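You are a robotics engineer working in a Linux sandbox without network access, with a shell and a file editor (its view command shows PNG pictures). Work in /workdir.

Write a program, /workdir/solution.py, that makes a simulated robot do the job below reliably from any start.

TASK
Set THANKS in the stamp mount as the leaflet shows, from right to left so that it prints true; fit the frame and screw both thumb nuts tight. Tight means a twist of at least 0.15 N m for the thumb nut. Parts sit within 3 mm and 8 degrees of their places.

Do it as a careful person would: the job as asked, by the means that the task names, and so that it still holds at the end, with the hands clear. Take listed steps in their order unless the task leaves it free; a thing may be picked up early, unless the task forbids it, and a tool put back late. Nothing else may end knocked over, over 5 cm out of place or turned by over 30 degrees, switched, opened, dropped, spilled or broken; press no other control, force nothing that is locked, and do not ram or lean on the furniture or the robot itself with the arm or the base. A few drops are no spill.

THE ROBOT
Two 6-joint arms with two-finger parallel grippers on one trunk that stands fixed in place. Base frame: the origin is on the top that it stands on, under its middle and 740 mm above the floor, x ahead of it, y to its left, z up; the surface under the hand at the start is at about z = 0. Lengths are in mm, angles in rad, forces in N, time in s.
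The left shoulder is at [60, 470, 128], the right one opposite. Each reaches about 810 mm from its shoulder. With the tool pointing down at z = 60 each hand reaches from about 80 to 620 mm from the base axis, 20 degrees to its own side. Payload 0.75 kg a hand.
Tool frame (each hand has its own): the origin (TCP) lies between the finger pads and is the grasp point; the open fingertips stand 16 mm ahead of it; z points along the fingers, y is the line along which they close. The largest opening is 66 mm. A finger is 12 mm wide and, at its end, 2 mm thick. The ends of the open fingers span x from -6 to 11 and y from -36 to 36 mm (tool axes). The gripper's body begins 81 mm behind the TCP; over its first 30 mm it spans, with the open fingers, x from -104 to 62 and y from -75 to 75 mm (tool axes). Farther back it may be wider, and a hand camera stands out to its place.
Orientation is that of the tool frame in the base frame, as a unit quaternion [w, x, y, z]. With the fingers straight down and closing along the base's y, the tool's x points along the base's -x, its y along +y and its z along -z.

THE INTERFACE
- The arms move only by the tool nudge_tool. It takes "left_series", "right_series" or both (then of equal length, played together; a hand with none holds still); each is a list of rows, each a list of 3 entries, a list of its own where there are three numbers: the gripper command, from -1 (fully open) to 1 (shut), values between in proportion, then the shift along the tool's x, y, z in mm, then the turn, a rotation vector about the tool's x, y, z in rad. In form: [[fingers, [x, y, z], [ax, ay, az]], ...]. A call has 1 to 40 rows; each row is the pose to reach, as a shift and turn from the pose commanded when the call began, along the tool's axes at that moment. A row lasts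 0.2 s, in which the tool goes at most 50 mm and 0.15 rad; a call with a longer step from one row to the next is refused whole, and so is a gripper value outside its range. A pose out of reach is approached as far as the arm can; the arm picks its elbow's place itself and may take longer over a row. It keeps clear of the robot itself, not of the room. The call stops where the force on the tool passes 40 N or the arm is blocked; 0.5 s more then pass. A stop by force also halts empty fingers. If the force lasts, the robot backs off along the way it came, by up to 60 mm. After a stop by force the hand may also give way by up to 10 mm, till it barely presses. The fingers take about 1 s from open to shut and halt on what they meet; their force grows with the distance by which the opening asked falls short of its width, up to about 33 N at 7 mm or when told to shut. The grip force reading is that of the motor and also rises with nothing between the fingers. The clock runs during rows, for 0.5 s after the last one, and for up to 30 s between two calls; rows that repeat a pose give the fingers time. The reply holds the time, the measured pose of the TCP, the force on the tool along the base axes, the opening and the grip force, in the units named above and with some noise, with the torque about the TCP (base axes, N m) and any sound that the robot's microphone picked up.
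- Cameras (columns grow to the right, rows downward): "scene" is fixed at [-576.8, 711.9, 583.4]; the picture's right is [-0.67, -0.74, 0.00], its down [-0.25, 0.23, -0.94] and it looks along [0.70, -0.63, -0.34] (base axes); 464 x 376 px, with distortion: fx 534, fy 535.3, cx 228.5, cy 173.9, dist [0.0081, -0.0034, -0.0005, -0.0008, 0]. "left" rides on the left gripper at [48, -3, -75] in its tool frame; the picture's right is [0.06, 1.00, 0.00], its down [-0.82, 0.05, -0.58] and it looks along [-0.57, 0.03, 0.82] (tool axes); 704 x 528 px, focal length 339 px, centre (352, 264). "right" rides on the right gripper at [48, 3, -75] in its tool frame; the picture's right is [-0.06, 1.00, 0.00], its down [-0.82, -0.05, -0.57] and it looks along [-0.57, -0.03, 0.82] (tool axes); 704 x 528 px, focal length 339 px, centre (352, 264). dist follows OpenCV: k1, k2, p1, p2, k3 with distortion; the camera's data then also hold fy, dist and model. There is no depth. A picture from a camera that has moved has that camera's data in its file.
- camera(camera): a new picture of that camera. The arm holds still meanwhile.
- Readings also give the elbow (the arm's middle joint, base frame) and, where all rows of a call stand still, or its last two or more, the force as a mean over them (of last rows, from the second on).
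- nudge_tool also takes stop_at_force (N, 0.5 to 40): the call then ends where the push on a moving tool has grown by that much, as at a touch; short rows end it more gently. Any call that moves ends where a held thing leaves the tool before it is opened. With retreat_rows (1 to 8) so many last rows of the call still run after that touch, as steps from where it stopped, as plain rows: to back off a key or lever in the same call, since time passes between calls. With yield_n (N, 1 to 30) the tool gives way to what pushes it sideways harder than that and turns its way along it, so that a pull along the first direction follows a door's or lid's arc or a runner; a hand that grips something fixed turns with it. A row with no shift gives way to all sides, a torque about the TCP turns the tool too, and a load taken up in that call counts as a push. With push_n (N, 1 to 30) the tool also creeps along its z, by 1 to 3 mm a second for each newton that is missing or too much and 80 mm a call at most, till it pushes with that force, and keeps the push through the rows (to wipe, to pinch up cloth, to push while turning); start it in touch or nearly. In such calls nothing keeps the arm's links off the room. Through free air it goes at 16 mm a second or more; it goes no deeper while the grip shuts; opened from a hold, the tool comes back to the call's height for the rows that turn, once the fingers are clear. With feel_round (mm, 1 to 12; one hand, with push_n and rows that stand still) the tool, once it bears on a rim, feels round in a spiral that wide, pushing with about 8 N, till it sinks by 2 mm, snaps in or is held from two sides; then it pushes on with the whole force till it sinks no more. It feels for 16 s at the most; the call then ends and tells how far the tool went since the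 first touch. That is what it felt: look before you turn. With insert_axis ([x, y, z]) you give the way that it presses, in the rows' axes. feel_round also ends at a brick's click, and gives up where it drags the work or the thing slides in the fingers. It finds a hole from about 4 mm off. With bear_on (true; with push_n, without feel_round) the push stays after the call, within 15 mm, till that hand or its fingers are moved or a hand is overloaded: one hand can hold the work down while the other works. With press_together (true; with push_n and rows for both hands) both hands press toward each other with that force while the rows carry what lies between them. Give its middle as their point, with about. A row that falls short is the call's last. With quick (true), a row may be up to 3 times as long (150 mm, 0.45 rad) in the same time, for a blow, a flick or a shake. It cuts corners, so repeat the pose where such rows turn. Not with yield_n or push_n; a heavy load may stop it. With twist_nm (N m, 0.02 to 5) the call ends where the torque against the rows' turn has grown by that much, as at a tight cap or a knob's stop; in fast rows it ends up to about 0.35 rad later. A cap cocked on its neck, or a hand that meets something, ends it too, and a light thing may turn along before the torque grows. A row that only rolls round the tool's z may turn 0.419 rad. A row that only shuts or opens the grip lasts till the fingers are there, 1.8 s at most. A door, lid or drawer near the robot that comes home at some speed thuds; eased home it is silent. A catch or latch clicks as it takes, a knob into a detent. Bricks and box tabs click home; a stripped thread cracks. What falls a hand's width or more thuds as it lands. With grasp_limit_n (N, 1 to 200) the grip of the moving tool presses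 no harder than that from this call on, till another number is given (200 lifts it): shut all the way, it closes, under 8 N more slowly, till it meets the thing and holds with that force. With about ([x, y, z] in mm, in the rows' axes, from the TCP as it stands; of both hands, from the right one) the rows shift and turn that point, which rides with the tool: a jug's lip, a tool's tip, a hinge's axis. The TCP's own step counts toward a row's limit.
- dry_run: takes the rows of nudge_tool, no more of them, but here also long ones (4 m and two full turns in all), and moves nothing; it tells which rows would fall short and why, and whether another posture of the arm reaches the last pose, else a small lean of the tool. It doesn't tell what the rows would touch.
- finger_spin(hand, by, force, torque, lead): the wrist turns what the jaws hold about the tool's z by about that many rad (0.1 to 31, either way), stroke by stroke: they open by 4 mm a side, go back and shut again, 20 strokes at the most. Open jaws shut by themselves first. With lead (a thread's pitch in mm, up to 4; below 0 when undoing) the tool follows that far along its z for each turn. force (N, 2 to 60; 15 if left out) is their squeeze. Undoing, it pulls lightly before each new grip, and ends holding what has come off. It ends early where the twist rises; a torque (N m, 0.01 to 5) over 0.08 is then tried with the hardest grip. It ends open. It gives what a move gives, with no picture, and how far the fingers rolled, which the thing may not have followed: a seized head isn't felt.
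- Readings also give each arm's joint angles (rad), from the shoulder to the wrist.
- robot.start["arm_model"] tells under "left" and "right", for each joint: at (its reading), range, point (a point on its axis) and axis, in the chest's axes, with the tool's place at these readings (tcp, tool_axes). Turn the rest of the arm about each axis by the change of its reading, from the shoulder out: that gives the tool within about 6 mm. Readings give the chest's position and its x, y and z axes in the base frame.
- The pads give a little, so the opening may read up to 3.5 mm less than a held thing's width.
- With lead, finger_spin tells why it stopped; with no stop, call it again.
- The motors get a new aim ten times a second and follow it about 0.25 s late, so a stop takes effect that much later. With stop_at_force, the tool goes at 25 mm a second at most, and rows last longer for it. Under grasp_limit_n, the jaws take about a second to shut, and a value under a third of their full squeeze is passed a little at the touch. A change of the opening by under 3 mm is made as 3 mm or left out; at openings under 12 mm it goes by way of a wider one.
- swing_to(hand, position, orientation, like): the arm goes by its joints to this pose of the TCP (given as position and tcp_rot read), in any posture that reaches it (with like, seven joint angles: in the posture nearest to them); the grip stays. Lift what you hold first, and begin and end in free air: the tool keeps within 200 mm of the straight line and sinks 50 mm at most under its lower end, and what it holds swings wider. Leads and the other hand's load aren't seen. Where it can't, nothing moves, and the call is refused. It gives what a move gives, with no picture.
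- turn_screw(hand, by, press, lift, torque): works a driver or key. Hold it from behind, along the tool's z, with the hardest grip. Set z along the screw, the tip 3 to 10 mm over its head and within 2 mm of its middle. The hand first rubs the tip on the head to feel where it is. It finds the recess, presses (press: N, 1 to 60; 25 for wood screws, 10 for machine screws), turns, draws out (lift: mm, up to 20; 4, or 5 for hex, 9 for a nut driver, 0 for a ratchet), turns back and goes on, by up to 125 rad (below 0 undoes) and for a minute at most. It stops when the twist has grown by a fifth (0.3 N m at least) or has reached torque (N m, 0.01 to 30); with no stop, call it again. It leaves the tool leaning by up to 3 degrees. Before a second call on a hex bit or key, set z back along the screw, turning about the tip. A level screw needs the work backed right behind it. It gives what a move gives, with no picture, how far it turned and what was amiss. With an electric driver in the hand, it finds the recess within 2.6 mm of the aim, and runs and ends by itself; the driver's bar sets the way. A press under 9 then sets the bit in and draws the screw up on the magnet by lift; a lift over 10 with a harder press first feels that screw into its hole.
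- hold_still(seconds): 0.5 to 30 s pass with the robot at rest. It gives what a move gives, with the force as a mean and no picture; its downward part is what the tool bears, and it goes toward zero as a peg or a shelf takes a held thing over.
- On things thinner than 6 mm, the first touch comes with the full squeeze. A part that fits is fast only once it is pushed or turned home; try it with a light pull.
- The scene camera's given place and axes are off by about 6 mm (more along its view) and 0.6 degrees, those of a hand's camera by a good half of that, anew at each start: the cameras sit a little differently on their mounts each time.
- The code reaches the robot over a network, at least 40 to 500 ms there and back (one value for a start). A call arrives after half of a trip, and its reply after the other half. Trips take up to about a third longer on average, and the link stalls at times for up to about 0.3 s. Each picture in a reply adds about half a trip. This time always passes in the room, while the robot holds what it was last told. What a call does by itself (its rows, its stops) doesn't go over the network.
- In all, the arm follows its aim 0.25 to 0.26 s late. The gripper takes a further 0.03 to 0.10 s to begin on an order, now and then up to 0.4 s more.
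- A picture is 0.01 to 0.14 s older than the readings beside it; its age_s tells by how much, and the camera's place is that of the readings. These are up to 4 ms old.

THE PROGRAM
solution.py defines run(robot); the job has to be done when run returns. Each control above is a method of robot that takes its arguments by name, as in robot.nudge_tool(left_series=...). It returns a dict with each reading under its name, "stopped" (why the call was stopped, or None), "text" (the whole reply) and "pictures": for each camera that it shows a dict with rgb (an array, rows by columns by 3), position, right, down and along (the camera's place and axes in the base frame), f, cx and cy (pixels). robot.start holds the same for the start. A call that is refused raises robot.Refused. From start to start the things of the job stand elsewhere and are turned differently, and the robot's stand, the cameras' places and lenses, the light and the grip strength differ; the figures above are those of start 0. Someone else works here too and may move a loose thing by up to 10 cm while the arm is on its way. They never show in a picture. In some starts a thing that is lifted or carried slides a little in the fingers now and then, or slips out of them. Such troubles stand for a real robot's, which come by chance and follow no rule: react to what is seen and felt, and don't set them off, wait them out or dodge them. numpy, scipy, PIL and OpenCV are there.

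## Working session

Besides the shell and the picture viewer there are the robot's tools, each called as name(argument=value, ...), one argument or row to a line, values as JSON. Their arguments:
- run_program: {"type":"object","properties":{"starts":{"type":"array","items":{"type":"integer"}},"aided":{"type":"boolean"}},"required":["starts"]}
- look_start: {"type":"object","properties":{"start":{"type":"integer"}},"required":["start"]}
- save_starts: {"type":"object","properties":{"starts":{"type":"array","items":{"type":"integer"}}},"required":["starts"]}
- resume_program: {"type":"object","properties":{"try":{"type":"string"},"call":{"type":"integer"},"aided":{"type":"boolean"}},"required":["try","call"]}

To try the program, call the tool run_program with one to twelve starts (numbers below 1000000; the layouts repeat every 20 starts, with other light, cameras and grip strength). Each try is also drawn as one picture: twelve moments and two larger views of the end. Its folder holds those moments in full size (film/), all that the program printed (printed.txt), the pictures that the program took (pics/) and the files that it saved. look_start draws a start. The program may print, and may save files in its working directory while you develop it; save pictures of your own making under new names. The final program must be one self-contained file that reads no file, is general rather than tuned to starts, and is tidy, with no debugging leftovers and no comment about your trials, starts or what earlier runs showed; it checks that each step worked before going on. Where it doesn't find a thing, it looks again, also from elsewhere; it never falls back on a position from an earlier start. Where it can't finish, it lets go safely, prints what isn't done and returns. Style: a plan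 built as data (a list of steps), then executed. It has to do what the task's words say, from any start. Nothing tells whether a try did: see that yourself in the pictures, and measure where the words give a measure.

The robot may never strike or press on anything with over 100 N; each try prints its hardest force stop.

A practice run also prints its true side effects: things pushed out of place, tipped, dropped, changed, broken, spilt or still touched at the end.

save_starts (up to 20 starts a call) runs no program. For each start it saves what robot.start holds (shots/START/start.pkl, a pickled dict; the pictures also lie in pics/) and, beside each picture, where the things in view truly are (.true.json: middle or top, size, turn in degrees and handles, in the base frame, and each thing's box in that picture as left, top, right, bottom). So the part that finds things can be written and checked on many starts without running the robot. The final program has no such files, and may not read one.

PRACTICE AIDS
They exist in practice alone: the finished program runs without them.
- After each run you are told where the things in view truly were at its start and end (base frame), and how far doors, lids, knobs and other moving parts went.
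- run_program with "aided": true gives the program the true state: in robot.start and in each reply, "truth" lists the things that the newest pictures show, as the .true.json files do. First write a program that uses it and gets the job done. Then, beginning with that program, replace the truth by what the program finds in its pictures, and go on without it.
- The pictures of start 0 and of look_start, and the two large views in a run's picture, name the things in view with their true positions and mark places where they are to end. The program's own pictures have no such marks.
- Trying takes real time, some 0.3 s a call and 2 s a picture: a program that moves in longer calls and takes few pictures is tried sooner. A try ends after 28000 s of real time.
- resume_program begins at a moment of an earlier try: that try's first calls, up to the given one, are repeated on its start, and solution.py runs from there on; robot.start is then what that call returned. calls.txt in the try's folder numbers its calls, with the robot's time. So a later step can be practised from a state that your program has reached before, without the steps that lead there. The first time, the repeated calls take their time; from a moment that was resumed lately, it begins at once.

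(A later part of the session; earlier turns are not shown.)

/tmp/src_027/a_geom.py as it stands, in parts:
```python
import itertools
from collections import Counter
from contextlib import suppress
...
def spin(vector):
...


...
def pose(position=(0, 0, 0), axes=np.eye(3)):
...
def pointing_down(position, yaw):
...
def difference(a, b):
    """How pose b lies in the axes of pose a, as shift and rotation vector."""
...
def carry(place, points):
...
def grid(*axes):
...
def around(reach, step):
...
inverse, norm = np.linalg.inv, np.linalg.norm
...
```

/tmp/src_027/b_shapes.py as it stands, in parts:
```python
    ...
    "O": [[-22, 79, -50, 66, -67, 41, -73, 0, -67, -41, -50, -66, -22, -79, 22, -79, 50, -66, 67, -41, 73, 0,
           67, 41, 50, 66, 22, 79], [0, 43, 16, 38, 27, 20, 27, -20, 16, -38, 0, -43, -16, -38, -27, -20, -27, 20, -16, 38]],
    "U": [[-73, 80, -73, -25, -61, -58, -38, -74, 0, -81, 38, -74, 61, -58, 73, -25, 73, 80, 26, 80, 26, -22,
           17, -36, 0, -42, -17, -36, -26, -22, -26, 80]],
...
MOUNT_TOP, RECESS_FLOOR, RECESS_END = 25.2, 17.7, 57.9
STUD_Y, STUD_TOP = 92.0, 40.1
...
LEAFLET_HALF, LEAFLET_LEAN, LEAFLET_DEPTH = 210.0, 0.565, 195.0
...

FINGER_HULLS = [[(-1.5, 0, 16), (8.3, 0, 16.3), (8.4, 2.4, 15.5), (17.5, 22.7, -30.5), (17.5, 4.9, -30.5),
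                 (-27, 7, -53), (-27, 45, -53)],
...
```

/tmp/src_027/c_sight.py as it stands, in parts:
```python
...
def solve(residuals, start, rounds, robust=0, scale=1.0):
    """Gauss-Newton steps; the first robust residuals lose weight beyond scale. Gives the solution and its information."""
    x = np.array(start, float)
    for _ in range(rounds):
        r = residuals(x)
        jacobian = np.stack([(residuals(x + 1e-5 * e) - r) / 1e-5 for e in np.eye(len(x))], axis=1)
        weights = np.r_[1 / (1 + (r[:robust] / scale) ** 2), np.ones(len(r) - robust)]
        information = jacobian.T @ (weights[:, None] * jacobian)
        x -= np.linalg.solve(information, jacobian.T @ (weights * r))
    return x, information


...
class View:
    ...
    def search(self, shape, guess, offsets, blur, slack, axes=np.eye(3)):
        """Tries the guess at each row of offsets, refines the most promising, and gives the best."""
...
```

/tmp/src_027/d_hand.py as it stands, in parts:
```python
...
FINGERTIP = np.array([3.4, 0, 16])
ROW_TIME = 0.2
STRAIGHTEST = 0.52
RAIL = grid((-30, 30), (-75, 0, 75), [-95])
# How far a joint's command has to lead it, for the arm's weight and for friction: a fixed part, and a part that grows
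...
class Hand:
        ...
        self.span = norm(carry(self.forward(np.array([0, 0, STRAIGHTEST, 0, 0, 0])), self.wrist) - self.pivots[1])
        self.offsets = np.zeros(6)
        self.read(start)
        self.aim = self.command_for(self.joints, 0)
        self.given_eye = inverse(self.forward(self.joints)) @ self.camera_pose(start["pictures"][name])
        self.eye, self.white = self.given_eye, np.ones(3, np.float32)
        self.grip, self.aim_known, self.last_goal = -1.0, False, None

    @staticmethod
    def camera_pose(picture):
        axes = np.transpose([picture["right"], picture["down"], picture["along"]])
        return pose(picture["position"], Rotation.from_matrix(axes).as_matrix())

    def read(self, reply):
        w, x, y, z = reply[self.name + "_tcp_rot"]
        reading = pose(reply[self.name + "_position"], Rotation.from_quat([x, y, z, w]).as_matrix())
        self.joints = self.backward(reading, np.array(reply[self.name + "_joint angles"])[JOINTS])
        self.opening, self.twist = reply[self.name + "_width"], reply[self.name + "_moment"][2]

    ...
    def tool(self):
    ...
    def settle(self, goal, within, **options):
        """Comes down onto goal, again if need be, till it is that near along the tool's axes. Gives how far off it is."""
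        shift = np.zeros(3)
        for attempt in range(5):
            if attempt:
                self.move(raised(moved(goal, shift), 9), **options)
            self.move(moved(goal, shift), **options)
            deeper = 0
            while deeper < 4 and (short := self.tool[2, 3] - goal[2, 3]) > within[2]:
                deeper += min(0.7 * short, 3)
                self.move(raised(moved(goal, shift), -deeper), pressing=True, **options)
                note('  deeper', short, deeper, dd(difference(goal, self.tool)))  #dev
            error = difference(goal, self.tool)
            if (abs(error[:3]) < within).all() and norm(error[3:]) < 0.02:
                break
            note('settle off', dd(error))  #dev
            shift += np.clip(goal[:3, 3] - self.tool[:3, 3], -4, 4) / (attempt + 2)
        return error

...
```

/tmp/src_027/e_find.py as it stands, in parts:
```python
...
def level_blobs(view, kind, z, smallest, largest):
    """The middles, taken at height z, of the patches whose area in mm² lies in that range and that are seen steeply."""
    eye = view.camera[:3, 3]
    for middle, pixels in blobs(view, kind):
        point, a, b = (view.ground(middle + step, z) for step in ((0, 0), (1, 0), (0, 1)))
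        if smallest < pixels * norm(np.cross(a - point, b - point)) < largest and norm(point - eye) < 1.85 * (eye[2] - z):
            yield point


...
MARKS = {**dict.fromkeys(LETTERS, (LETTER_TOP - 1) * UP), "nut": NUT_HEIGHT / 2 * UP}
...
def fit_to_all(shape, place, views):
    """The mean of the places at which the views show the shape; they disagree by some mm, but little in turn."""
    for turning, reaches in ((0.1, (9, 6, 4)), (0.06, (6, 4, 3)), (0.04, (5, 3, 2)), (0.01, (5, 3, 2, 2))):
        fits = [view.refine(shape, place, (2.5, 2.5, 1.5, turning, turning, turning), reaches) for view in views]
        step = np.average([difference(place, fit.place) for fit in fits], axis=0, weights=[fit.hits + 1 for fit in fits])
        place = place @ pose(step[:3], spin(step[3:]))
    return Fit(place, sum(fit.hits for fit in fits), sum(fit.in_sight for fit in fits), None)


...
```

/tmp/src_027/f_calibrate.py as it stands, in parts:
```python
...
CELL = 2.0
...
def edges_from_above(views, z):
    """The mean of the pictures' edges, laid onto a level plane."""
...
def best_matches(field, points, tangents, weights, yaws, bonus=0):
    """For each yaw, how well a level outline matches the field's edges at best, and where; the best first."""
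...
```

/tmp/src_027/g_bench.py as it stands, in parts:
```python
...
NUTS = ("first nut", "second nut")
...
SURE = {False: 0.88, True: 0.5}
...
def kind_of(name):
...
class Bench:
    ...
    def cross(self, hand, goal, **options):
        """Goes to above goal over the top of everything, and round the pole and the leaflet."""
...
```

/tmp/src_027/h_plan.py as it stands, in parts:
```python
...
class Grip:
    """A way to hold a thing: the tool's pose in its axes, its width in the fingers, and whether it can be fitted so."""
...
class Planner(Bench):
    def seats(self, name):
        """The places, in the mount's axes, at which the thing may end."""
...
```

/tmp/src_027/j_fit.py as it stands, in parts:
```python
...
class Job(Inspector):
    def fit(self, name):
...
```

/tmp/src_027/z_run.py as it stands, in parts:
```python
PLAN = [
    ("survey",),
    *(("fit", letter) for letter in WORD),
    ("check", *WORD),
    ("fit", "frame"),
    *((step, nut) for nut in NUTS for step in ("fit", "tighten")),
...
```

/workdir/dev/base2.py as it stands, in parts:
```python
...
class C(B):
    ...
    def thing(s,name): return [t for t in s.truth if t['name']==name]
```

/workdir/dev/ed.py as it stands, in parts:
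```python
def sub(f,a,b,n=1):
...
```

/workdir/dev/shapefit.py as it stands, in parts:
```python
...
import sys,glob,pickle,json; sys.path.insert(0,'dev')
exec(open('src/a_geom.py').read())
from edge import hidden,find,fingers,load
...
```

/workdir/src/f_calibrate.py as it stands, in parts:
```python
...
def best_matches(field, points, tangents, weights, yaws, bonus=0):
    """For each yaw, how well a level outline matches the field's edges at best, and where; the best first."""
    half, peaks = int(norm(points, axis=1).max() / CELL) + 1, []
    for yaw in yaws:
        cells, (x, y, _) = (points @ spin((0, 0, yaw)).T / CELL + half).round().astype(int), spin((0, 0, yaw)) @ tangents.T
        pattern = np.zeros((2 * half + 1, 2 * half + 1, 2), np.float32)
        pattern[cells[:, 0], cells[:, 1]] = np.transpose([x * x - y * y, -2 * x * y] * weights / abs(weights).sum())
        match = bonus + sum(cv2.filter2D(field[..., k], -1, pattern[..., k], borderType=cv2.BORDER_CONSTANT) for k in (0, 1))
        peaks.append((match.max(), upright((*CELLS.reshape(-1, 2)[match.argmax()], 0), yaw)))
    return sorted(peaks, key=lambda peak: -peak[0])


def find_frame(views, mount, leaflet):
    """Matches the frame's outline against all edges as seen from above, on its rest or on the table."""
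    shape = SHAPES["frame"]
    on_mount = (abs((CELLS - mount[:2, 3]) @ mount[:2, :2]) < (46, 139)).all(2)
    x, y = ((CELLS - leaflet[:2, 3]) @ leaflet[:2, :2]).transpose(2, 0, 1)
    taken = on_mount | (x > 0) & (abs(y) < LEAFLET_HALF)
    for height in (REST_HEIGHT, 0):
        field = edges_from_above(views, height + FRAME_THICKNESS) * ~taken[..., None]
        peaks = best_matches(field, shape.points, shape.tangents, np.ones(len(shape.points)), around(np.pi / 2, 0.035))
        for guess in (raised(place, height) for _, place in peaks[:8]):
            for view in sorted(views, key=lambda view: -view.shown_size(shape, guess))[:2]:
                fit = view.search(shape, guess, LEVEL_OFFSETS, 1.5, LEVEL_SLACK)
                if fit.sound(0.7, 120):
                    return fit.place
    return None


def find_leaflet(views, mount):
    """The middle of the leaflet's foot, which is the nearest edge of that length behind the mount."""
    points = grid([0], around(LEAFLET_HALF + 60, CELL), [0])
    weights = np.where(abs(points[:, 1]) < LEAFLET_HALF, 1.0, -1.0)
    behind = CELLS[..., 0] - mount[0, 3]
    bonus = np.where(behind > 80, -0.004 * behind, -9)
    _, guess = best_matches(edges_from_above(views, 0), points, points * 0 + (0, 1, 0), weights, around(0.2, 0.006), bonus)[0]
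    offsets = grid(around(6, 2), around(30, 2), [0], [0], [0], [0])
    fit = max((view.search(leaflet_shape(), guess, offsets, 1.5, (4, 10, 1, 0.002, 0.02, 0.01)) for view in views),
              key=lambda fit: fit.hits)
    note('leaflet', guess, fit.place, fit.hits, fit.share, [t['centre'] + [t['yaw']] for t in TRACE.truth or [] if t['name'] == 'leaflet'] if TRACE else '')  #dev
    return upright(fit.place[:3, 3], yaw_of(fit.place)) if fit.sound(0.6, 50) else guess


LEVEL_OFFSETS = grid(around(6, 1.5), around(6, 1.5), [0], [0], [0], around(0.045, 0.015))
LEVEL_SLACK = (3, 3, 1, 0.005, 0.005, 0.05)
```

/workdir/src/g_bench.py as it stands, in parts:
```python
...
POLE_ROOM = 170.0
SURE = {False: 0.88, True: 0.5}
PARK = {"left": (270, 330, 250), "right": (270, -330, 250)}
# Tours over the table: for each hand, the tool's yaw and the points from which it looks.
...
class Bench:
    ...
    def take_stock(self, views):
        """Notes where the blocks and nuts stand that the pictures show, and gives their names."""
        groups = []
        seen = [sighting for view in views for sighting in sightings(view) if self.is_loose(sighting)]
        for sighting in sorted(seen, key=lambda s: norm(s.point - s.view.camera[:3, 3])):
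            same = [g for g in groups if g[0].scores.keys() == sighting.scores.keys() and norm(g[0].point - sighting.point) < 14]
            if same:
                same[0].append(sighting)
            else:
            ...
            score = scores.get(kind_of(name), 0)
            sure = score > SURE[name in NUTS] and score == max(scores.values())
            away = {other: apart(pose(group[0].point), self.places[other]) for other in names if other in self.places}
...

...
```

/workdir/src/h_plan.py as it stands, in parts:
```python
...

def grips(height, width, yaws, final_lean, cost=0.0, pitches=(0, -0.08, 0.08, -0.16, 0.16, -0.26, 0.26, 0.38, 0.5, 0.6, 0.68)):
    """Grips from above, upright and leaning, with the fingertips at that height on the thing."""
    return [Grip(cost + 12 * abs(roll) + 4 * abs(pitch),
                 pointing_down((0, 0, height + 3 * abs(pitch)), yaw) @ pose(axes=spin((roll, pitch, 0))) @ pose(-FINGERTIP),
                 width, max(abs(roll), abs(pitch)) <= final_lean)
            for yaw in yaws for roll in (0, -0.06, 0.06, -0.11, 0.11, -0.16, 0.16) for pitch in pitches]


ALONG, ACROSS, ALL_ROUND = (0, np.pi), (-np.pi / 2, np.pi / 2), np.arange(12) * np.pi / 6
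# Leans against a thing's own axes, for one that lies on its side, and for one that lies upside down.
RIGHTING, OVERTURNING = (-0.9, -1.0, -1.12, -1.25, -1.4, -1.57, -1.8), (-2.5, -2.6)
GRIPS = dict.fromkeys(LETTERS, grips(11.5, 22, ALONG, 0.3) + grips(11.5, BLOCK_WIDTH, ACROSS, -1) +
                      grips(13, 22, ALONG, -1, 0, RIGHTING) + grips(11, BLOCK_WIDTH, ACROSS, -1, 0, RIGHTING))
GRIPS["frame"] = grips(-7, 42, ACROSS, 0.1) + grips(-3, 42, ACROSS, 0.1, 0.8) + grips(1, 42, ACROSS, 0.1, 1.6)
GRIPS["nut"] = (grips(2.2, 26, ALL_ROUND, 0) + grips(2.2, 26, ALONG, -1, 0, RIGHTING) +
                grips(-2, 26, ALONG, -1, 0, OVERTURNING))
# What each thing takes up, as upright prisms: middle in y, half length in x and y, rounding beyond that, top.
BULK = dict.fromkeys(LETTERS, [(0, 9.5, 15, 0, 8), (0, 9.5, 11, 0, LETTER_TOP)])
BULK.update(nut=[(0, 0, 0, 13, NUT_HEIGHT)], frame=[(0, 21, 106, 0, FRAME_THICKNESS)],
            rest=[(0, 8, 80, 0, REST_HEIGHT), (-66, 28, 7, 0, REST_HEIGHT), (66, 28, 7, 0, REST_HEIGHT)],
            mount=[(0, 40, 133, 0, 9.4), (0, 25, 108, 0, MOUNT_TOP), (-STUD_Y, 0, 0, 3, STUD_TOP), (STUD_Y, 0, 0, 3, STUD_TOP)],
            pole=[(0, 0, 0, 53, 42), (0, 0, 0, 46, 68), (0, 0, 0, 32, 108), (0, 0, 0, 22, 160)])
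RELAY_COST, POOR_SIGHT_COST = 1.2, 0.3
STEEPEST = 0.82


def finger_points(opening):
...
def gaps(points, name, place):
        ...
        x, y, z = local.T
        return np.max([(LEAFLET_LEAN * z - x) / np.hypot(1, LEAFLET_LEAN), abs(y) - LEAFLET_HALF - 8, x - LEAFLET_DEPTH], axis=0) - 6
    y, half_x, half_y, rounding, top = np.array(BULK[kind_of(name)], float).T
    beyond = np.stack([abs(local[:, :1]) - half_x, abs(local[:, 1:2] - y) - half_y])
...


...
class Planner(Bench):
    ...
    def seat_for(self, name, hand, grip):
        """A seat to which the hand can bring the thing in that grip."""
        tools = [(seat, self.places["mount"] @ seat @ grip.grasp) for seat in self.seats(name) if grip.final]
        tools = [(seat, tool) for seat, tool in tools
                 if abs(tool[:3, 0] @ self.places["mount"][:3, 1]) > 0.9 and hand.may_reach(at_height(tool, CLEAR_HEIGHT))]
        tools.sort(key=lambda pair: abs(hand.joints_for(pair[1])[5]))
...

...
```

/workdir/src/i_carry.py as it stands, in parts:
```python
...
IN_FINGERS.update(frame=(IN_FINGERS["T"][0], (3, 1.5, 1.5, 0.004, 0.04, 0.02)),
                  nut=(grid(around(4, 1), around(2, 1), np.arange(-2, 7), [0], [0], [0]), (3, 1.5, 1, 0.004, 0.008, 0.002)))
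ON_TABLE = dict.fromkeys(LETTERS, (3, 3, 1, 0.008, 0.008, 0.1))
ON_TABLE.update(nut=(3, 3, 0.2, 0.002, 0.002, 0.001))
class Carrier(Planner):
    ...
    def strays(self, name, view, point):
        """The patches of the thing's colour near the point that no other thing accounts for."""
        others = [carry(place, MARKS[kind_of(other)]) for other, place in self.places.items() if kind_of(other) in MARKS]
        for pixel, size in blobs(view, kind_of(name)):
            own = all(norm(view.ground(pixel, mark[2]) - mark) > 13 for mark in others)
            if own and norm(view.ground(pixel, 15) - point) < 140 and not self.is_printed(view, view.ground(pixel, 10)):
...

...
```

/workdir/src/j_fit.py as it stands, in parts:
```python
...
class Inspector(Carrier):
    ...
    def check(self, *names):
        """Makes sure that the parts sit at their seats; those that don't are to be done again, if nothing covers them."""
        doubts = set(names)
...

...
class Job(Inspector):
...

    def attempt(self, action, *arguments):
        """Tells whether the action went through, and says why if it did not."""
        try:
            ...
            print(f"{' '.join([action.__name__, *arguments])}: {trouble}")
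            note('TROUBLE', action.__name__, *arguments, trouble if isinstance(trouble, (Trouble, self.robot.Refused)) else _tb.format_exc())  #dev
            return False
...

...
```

```bash
cd /workdir && cat > /tmp/tidy.py <<'E'
exec(open('/workdir/dev/ed.py').read())
sub('a_geom.py','import itertools\n','''"""Sets THANKS in the stamp mount from right to left, fits the frame and screws both thumb nuts tight.

The hands' cameras find each thing by fitting its edges, and the mount and the fingers calibrate the arms. PLAN, at the
end of this file, lists the steps. Each step checks its own result, and one that fails is cleared up and done again.
"""
import itertools
''')
sub('b_shapes.py','''           67, 41, 50, 66, 22, 79], [0, 43, 16, 38, 27, 20, 27, -20, 16, -38, 0, -43, -16, -38, -27, -20, -27, 20, -16, 38]],''',
'''           67, 41, 50, 66, 22, 79],
          [0, 43, 16, 38, 27, 20, 27, -20, 16, -38, 0, -43, -16, -38, -27, -20, -27, 20, -16, 38]],''')
sub('b_shapes.py','''FINGER_HULLS = [[''','''# Corners of the solids that a finger and its carriage hide in the picture, in the tool's axes, with the jaws shut.
FINGER_HULLS = [[''')
sub('c_sight.py','''"""Gauss-Newton steps; the first robust residuals lose weight beyond scale. Gives the solution and its information."""''',
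'''"""Gauss-Newton; the first robust residuals lose weight beyond scale. Gives the solution and its information."""''')
sub('d_hand.py','''"""Comes down onto goal, again if need be, till it is that near along the tool's axes. Gives how far off it is."""''',
'''"""Comes down onto goal, again if need be, till it is that near along the tool's axes. Gives the error."""''')
sub('d_hand.py','''STRAIGHTEST = 0.52
RAIL = ''','''# The elbow's reading at the longest reach that is used, and the corners of the fingers' rail in the tool's axes.
STRAIGHTEST = 0.52
RAIL = ''')
sub('e_find.py','''    """The middles, taken at height z, of the patches whose area in mm² lies in that range and that are seen steeply."""''',
'''    """The middles, taken at height z, of the patches that are seen steeply and whose area lies in that range."""''')
sub('e_find.py','''        if smallest < pixels * norm(np.cross(a - point, b - point)) < largest and norm(point - eye) < 1.85 * (eye[2] - z):
''','''        area = pixels * norm(np.cross(a - point, b - point))
        if smallest < area < largest and norm(point - eye) < 1.85 * (eye[2] - z):
''')
sub('e_find.py','''        step = np.average([difference(place, fit.place) for fit in fits], axis=0, weights=[fit.hits + 1 for fit in fits])
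''','''        steps = [difference(place, fit.place) for fit in fits]
        step = np.average(steps, axis=0, weights=[fit.hits + 1 for fit in fits])
''')
sub('f_calibrate.py','''        cells, (x, y, _) = (points @ spin((0, 0, yaw)).T / CELL + half).round().astype(int), spin((0, 0, yaw)) @ tangents.T
''','''        turn = spin((0, 0, yaw))
        cells, (x, y, _) = (points @ turn.T / CELL + half).round().astype(int), turn @ tangents.T
''')
sub('f_calibrate.py','''        match = bonus + sum(cv2.filter2D(field[..., k], -1, pattern[..., k], borderType=cv2.BORDER_CONSTANT) for k in (0, 1))
''','''        match = bonus + sum(cv2.filter2D(field[..., k], -1, pattern[..., k], borderType=cv2.BORDER_CONSTANT)
                            for k in (0, 1))
''')
sub('f_calibrate.py','''    _, guess = best_matches(edges_from_above(views, 0), points, points * 0 + (0, 1, 0), weights, around(0.2, 0.006), bonus)[0]
''','''    tangents = np.tile((0, 1, 0), (len(points), 1))
    _, guess = best_matches(edges_from_above(views, 0), points, tangents, weights, around(0.2, 0.006), bonus)[0]
''')
sub('f_calibrate.py','''

LEVEL_OFFSETS = grid(around(6, 1.5), around(6, 1.5), [0], [0], [0], around(0.045, 0.015))
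LEVEL_SLACK = (3, 3, 1, 0.005, 0.005, 0.05)
''','')
sub('f_calibrate.py','''    taken = on_mount | (x > 0) & (abs(y) < LEAFLET_HALF)
''','''    taken = on_mount | (x > 0) & (abs(y) < LEAFLET_HALF)
    offsets = grid(around(6, 1.5), around(6, 1.5), [0], [0], [0], around(0.045, 0.015))
''')
sub('f_calibrate.py','view.search(shape, guess, LEVEL_OFFSETS, 1.5, LEVEL_SLACK)','view.search(shape, guess, offsets, 1.5, (3, 3, 1, 0.005, 0.005, 0.05))')
sub('g_bench.py','''            same = [g for g in groups if g[0].scores.keys() == sighting.scores.keys() and norm(g[0].point - sighting.point) < 14]
''','''            same = [group for group in groups
                    if group[0].scores.keys() == sighting.scores.keys() and norm(group[0].point - sighting.point) < 14]
''')
sub('g_bench.py','''SURE = {False: 0.88, True: 0.5}
''','''# How well a thing has to match a picture to be taken for a letter, or a nut, beyond doubt.
SURE_LETTER, SURE_NUT = 0.88, 0.5
''')
sub('g_bench.py','score > SURE[name in NUTS] and','score > (SURE_NUT if name in NUTS else SURE_LETTER) and')
sub('h_plan.py','''def grips(height, width, yaws, final_lean, cost=0.0, pitches=(0, -0.08, 0.08, -0.16, 0.16, -0.26, 0.26, 0.38, 0.5, 0.6, 0.68)):
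    """Grips from above, upright and leaning, with the fingertips at that height on the thing."""
    return [Grip(cost + 12 * abs(roll) + 4 * abs(pitch),
                 pointing_down((0, 0, height + 3 * abs(pitch)), yaw) @ pose(axes=spin((roll, pitch, 0))) @ pose(-FINGERTIP),
                 width, max(abs(roll), abs(pitch)) <= final_lean)
            for yaw in yaws for roll in (0, -0.06, 0.06, -0.11, 0.11, -0.16, 0.16) for pitch in pitches]


ALONG, ACROSS, ALL_ROUND = (0, np.pi), (-np.pi / 2, np.pi / 2), np.arange(12) * np.pi / 6
# Leans against a thing's own axes, for one that lies on its side, and for one that lies upside down.
RIGHTING, OVERTURNING = (-0.9, -1.0, -1.12, -1.25, -1.4, -1.57, -1.8), (-2.5, -2.6)
''','''ALONG, ACROSS, ALL_ROUND = (0, np.pi), (-np.pi / 2, np.pi / 2), np.arange(12) * np.pi / 6
# Leans of the tool against a thing's own axes: for one that stands, lies on its side, or lies upside down.
ROLLS = (0, -0.06, 0.06, -0.11, 0.11, -0.16, 0.16)
STANDING = (0, -0.08, 0.08, -0.16, 0.16, -0.26, 0.26, 0.38, 0.5, 0.6, 0.68)
RIGHTING, OVERTURNING = (-0.9, -1.0, -1.12, -1.25, -1.4, -1.57, -1.8), (-2.5, -2.6)


def grips(height, width, yaws, final_lean, cost=0.0, pitches=STANDING):
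    """Grips from above, upright and leaning, with the fingertips at that height on the thing."""
    def grip(yaw, roll, pitch):
        tips = pointing_down((0, 0, height + 3 * abs(pitch)), yaw) @ pose(axes=spin((roll, pitch, 0)))
        final = max(abs(roll), abs(pitch)) <= final_lean
        return Grip(cost + 12 * abs(roll) + 4 * abs(pitch), tips @ pose(-FINGERTIP), width, final)

    return list(itertools.starmap(grip, itertools.product(yaws, ROLLS, pitches)))


''')
sub('h_plan.py','''            mount=[(0, 40, 133, 0, 9.4), (0, 25, 108, 0, MOUNT_TOP), (-STUD_Y, 0, 0, 3, STUD_TOP), (STUD_Y, 0, 0, 3, STUD_TOP)],
''','''            mount=[(0, 40, 133, 0, 9.4), (0, 25, 108, 0, MOUNT_TOP),
                   (-STUD_Y, 0, 0, 3, STUD_TOP), (STUD_Y, 0, 0, 3, STUD_TOP)],
''')
sub('h_plan.py','''        return np.max([(LEAFLET_LEAN * z - x) / np.hypot(1, LEAFLET_LEAN), abs(y) - LEAFLET_HALF - 8, x - LEAFLET_DEPTH], axis=0) - 6
''','''        before = (LEAFLET_LEAN * z - x) / np.hypot(1, LEAFLET_LEAN)
        return np.max([before, abs(y) - LEAFLET_HALF - 8, x - LEAFLET_DEPTH], axis=0) - 6
''')
sub('h_plan.py','''        tools = [(seat, self.places["mount"] @ seat @ grip.grasp) for seat in self.seats(name) if grip.final]
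        tools = [(seat, tool) for seat, tool in tools
                 if abs(tool[:3, 0] @ self.places["mount"][:3, 1]) > 0.9 and''','''        mount = self.places["mount"]
        tools = [(seat, mount @ seat @ grip.grasp) for seat in self.seats(name) if grip.final]
        tools = [(seat, tool) for seat, tool in tools
                 if abs(tool[:3, 0] @ mount[:3, 1]) > 0.9 and''')
sub('i_carry.py','''                  nut=(grid(around(4, 1), around(2, 1), np.arange(-2, 7), [0], [0], [0]), (3, 1.5, 1, 0.004, 0.008, 0.002)))''',
'''                  nut=(grid(around(4, 1), around(2, 1), np.arange(-2, 7), [0], [0], [0]),
                       (3, 1.5, 1, 0.004, 0.008, 0.002)))''')
sub('i_carry.py','''        others = [carry(place, MARKS[kind_of(other)]) for other, place in self.places.items() if kind_of(other) in MARKS]
''','''        others = [carry(place, MARKS[kind_of(other)])
                  for other, place in self.places.items() if kind_of(other) in MARKS]
''')
sub('j_fit.py','''"""Makes sure that the parts sit at their seats; those that don't are to be done again, if nothing covers them."""''',
'''"""Makes sure that the parts sit at their seats; one that doesn't is to be done again, if it lies open."""''')
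sub('j_fit.py','''    def attempt(self, action, *arguments):
''','''    @staticmethod
    def attempt(action, *arguments):
''')
sub('j_fit.py',"isinstance(trouble, (Trouble, self.robot.Refused))","isinstance(trouble, (Trouble, action.__self__.robot.Refused))")
E
python3 /tmp/tidy.py && python3 dev/build.py --final && python3 dev/lint.py && cat dev/trace.py dev/t_plan.py dev/lib.py
```

```text
1695 lines
once: []
attrs never read set()
non-ascii set()


# ---- dev only
import pickle as _pickle, base64 as _b64, time as _time, zlib as _zlib, traceback as _tb
np.set_printoptions(precision=2, suppress=True, linewidth=200)
class Trace:
    def __init__(s, robot):
        s.r, s.log, s.start, s.Refused = robot, [], robot.start, robot.Refused
        s.truth, s.pics, s.states, s.t = robot.start.get('truth'), 0, {}, 0
        s.log.append(('start', {}, s.slim(robot.start)))
    def slim(s, rep):
        return {**rep, 'pictures': {k: {a: b for a, b in v.items() if a != 'rgb'} for k, v in rep.get('pictures', {}).items()}}
    def __getattr__(s, m):
        def call(**kw):
            rep = getattr(s.r, m)(**kw); s.log.append((m, kw, s.slim(rep)))
            s.truth = rep.get('truth') or s.truth; s.t = rep.get('time_s', s.t); s.pics += m == 'camera'
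            if m != 'camera': s.last = rep
            if rep['stopped'] or 'short by' in rep['text'] or m == 'finger_spin' or 'sound' in rep['text']:
                note('REPLY', m, rep['stopped'], [l for l in rep['text'].split('\n') if not l.startswith(('left_', 'right_', 'chest', 'time_s', 'left joints', 'right joints'))])
            return rep
        return call
TRACE = None
def note(*a):
    f = lambda x: f'{x:.2f}' if isinstance(x, (float, np.floating)) else (show(x) if isinstance(x, np.ndarray) and x.shape == (4, 4) else str(x))
    if not TRACE: return print(*map(f, a))
    print(f'[{len(TRACE.log) - 1 + CALL0} p{TRACE.pics} {TRACE.t:.0f}s]', *map(f, a), file=open('notes.txt', 'a'))
def show(p):
    return f'<{p[0,3]:.1f} {p[1,3]:.1f} {p[2,3]:.1f} y{np.degrees(yaw_of(p if p[2,2] > 0 else p @ pose(axes=DOWN))):.1f} t{np.degrees(p[0,2]):.1f},{np.degrees(p[1,2]):.1f}>'
def dd(d): return '(' + ' '.join(f'{x:.1f}' for x in d[:3]) + ' | ' + ' '.join(f'{x:.1f}' for x in np.degrees(d[3:])) + ')'
def truth(name):
    key = {'frame': 'metal frame', 'mount': 'stamp mount'}.get(name, 'thumb nut' if 'nut' in name else f'letter {name.lower()} block')
    return ['{:.0f},{:.0f},{:.0f}/{:.0f}/{:.0f}'.format(*t['centre'], t['yaw'], t['tilt']) for t in (TRACE and TRACE.truth) or [] if t['name'] == key]
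def force(hand): return TRACE.last[hand.name + '_ft_force'], TRACE.last[hand.name + '_moment']
def dump_state(job):
    d = lambda o, skip: {k: v for k, v in vars(o).items() if k not in skip}
    return _pickle.dumps((d(job, ('hands', 'robot', 'load')), [d(h, ('robot',)) for h in job.hands]))
def load_state(blob, robot):
    j, hs = _pickle.loads(blob); job = Job.__new__(Job); vars(job).update(j); job.robot = robot; job.hands = []; job.load = None; job.done = j.get('done', set()); job.traces = j.get('traces', {})
    for h in hs:
        o = Hand.__new__(Hand); vars(o).update(h); o.robot = robot; job.hands.append(o)
    if isinstance(job.fitted, list): job.fitted = {n: job.seats(n)[0] for n in job.fitted}
    return job
def checkpoint(job, k):
    if TRACE:
        n = max(TRACE.states, default=FIRST - 1) + 1
        TRACE.states[n] = (len(TRACE.log) - 1 + CALL0, dump_state(job)); note('==== STEP', n, *k)
def run(robot):
    global TRACE
    TRACE = Trace(robot); t0 = _time.process_time()
    try:
        job = load_state(_zlib.decompress(_b64.b64decode(STATE)), TRACE) if STATE else Job(TRACE)
        if EXTRA: exec(EXTRA, {**globals(), 'job': job})
        else: job.execute(PLAN[:LAST])
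    except Exception:
        note(_tb.format_exc()); print(_tb.format_exc()[-200:])
    finally:
        note('END cpu', _time.process_time() - t0)
        _pickle.dump((TRACE.log, TRACE.states), open('log.pkl', 'wb'))
exec(open('/workdir/dev/lib.py').read())
import sys,time
LEAF={4:(614,-79,-89),8:(554,-70,-87),10:(571,-201,-89),17:(600,-170,-90)}
def layout(s):
    T={}
    for c in ['left','right','scene']:
        for t in json.load(open(f'shots/{s}/pics/000_{c}.true.json'))['things']: T[(t['name'],tuple(t['centre']))]=t
    for d in glob.glob(f'runs/01[28]_start{s}/log.pkl')[-1:]:
        seen={k[0] for k in T if k[0]!='thumb nut'}
        for l in pickle.load(open(d,'rb'))[0][:45]:
            for t in l[2].get('truth') or []:
                if t['name'] not in seen and t['name']!='thumb nut': T[(t['name'],tuple(t['centre']))]=t; seen.add(t['name'])
    P={'pole':STILL}
    for t in T.values():
        n=t['name']; y=np.radians(t['yaw']); c=t['centre']
        if 'block' in n: P[n[7].upper()]=upright((*c[:2],0),y)
        if n=='thumb nut': P[NUTS[NUTS[0] in P]]=upright((*c[:2],0),0)
        if n=='metal frame': P['frame']=upright((*c[:2],12),y+np.pi/2); P['rest']=raised(P['frame'],-12)
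        if n=='stamp mount': P['mount']=upright((*c[:2],0),0)
        if n=='leaflet' and c[1]<300: P['leaflet']=upright((*c[:2],0),y+np.pi/2)@pose((-92,0,0))
    if 'leaflet' not in P: c=LEAF[s]; P['leaflet']=upright((*c[:2],0),np.radians(c[2]+90))@pose((-92,0,0))
    if 'mount' not in P:
        P['mount']=upright({8:(285,-120,0),17:(335,-170,0)}.get(s,(335,-70,0)),0)
    return P
if __name__=='__main__':
  for s in map(int,sys.argv[1:] or range(20)):
    job=Job(FakeRobot(pickle.load(open(f'shots/{s}/start.pkl','rb')))); job.places=layout(s); out=[]; t0=time.time()
    for name in (*WORD,'frame',*NUTS):
        if name not in job.places: out.append(name+':?'); continue
        m=job.choose(name,job.places[name]); d=lambda m:f"{m.hand.name[0]}{m.cost:.1f}"+(f"[{np.degrees(m.grip.grasp[2,1]):.0f},{np.degrees(m.grip.grasp[2,0]):.0f}]" if m.grip.grasp[2,2]>-.999 else '')
        if m.hand is None: out.append(name+':NOHAND'); continue
        o=f'{name[:5]}:{d(m)}'
        if m.seat is None:
            try:
                p=job.relay_place(name,m.hand,m.grip,m.grip.grasp); m=job.choose(name,p); o+=f'>({p[0,3]:.0f},{p[1,3]:.0f}){d(m)}'
            except Trouble as e: o+='>NONE'; m.seat=job.seats(name)[0]
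        job.places[name]=job.places['mount']@m.seat; job.fitted[name]=m.seat; out.append(o)
    print(s,f'{time.time()-t0:.0f}s',' '.join(out),flush=True)
import glob
for _f in sorted(glob.glob('/workdir/src/[a-z]_*.py'))+['/workdir/dev/trace.py']: exec(compile(open(_f).read(),_f,'exec'))
import pickle,json
from PIL import Image
CALL0=0
class FakeRobot:
    Refused=RuntimeError
    def __init__(s,start): s.start=start
def rundir(n):
    n,_,st=str(n).partition('/'); return glob.glob(f'/workdir/runs/{int(n):03d}_start{st or chr(42)}')[0]
class Replay:
    """returns the logged replies of a run in order (optionally from a checkpoint)"""
    Refused=RuntimeError
    def __init__(s,n,step=None):
        s.d=rundir(n); s.log,s.states=pickle.load(open(s.d+'/log.pkl','rb')); s.k=0
        fs=[f for f in sorted(glob.glob(s.d+'/pics/*.png')) if not f.split('/')[-1].startswith('000')]
        cams=[i for i,l in enumerate(s.log) if l[0]=='camera']; s.files=dict(zip(cams,fs[len(fs)-len(cams):])); s.cams=cams
        s.start=s.log[0][2]; s.call0=min([c for c,_ in s.states.values()] or [0])
        if step is not None: s.k=s.states[step][0]-s.call0
    def reply(s,k):
        m,kw,rep=s.log[k]
        if m=='camera': rep={**rep,'pictures':{c:{**p,'rgb':np.array(Image.open(s.files[k]).convert('RGB'))} for c,p in rep['pictures'].items()}}
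        return rep
    def __getattr__(s,m):
        def call(**kw):
            s.k+=1
            assert s.log[s.k][0]==m,(s.k,m,s.log[s.k][0])
            return s.reply(s.k)
        return call
    def job(s,step=None): return load_state(s.states[max(s.states) if step is None else step][1],s)
    def view(s,job,p):
        """p-th picture (from 1)"""
        k=s.cams[p-1]; name=s.log[k][1]['camera']; h=[h for h in job.hands if h.name==name][0]
        h.read([l[2] for l in s.log[:k] if name+'_position' in l[2]][-1]); s.k=k-1; return h.look()
def draw(view,items,scale=2,crop=None,gamma=0.8):
    im=(255*np.clip(view.image[...,::-1]/255,0,1)**gamma).astype(np.uint8); im=cv2.resize(im,None,fx=scale,fy=scale,interpolation=cv2.INTER_CUBIC)
    for k,(shape,place) in enumerate(items):
        for p in view.outline(shape,place)[1]: cv2.circle(im,tuple(np.clip(((p+.5)*scale-.5)*16,-1e6,1e6).astype(int)),12,[(0,255,0),(255,255,0),(255,0,255),(0,255,255)][k%4],-1,cv2.LINE_AA,4)
    return im if crop is None else im[crop[1]*scale:crop[3]*scale,crop[0]*scale:crop[2]*scale]
```

```bash
cd /workdir && timeout 500 python3 dev/t_plan.py 0 10 && python3 dev/build.py --final && cp solution.py /tmp/final_028.py && grep -nE "note\(|#dev|truth|checkpoint|open\(" solution.py
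```

```text
0 1s T:r0.0 H:r0.8[0,9] A:r1.0[0,-15] N:r0.0 K:l0.3[0,-5] S:r0.0 frame:r0.0 first:r0.0 secon:r0.0
10 2s T:r0.0 H:r0.0 A:l1.2>(168,56)r0.0 N:r0.0 K:r0.0 S:l4.7[-3,36]>(168,56)r0.0 frame:r0.0 first:l0.0 secon:r0.0
1695 lines
```

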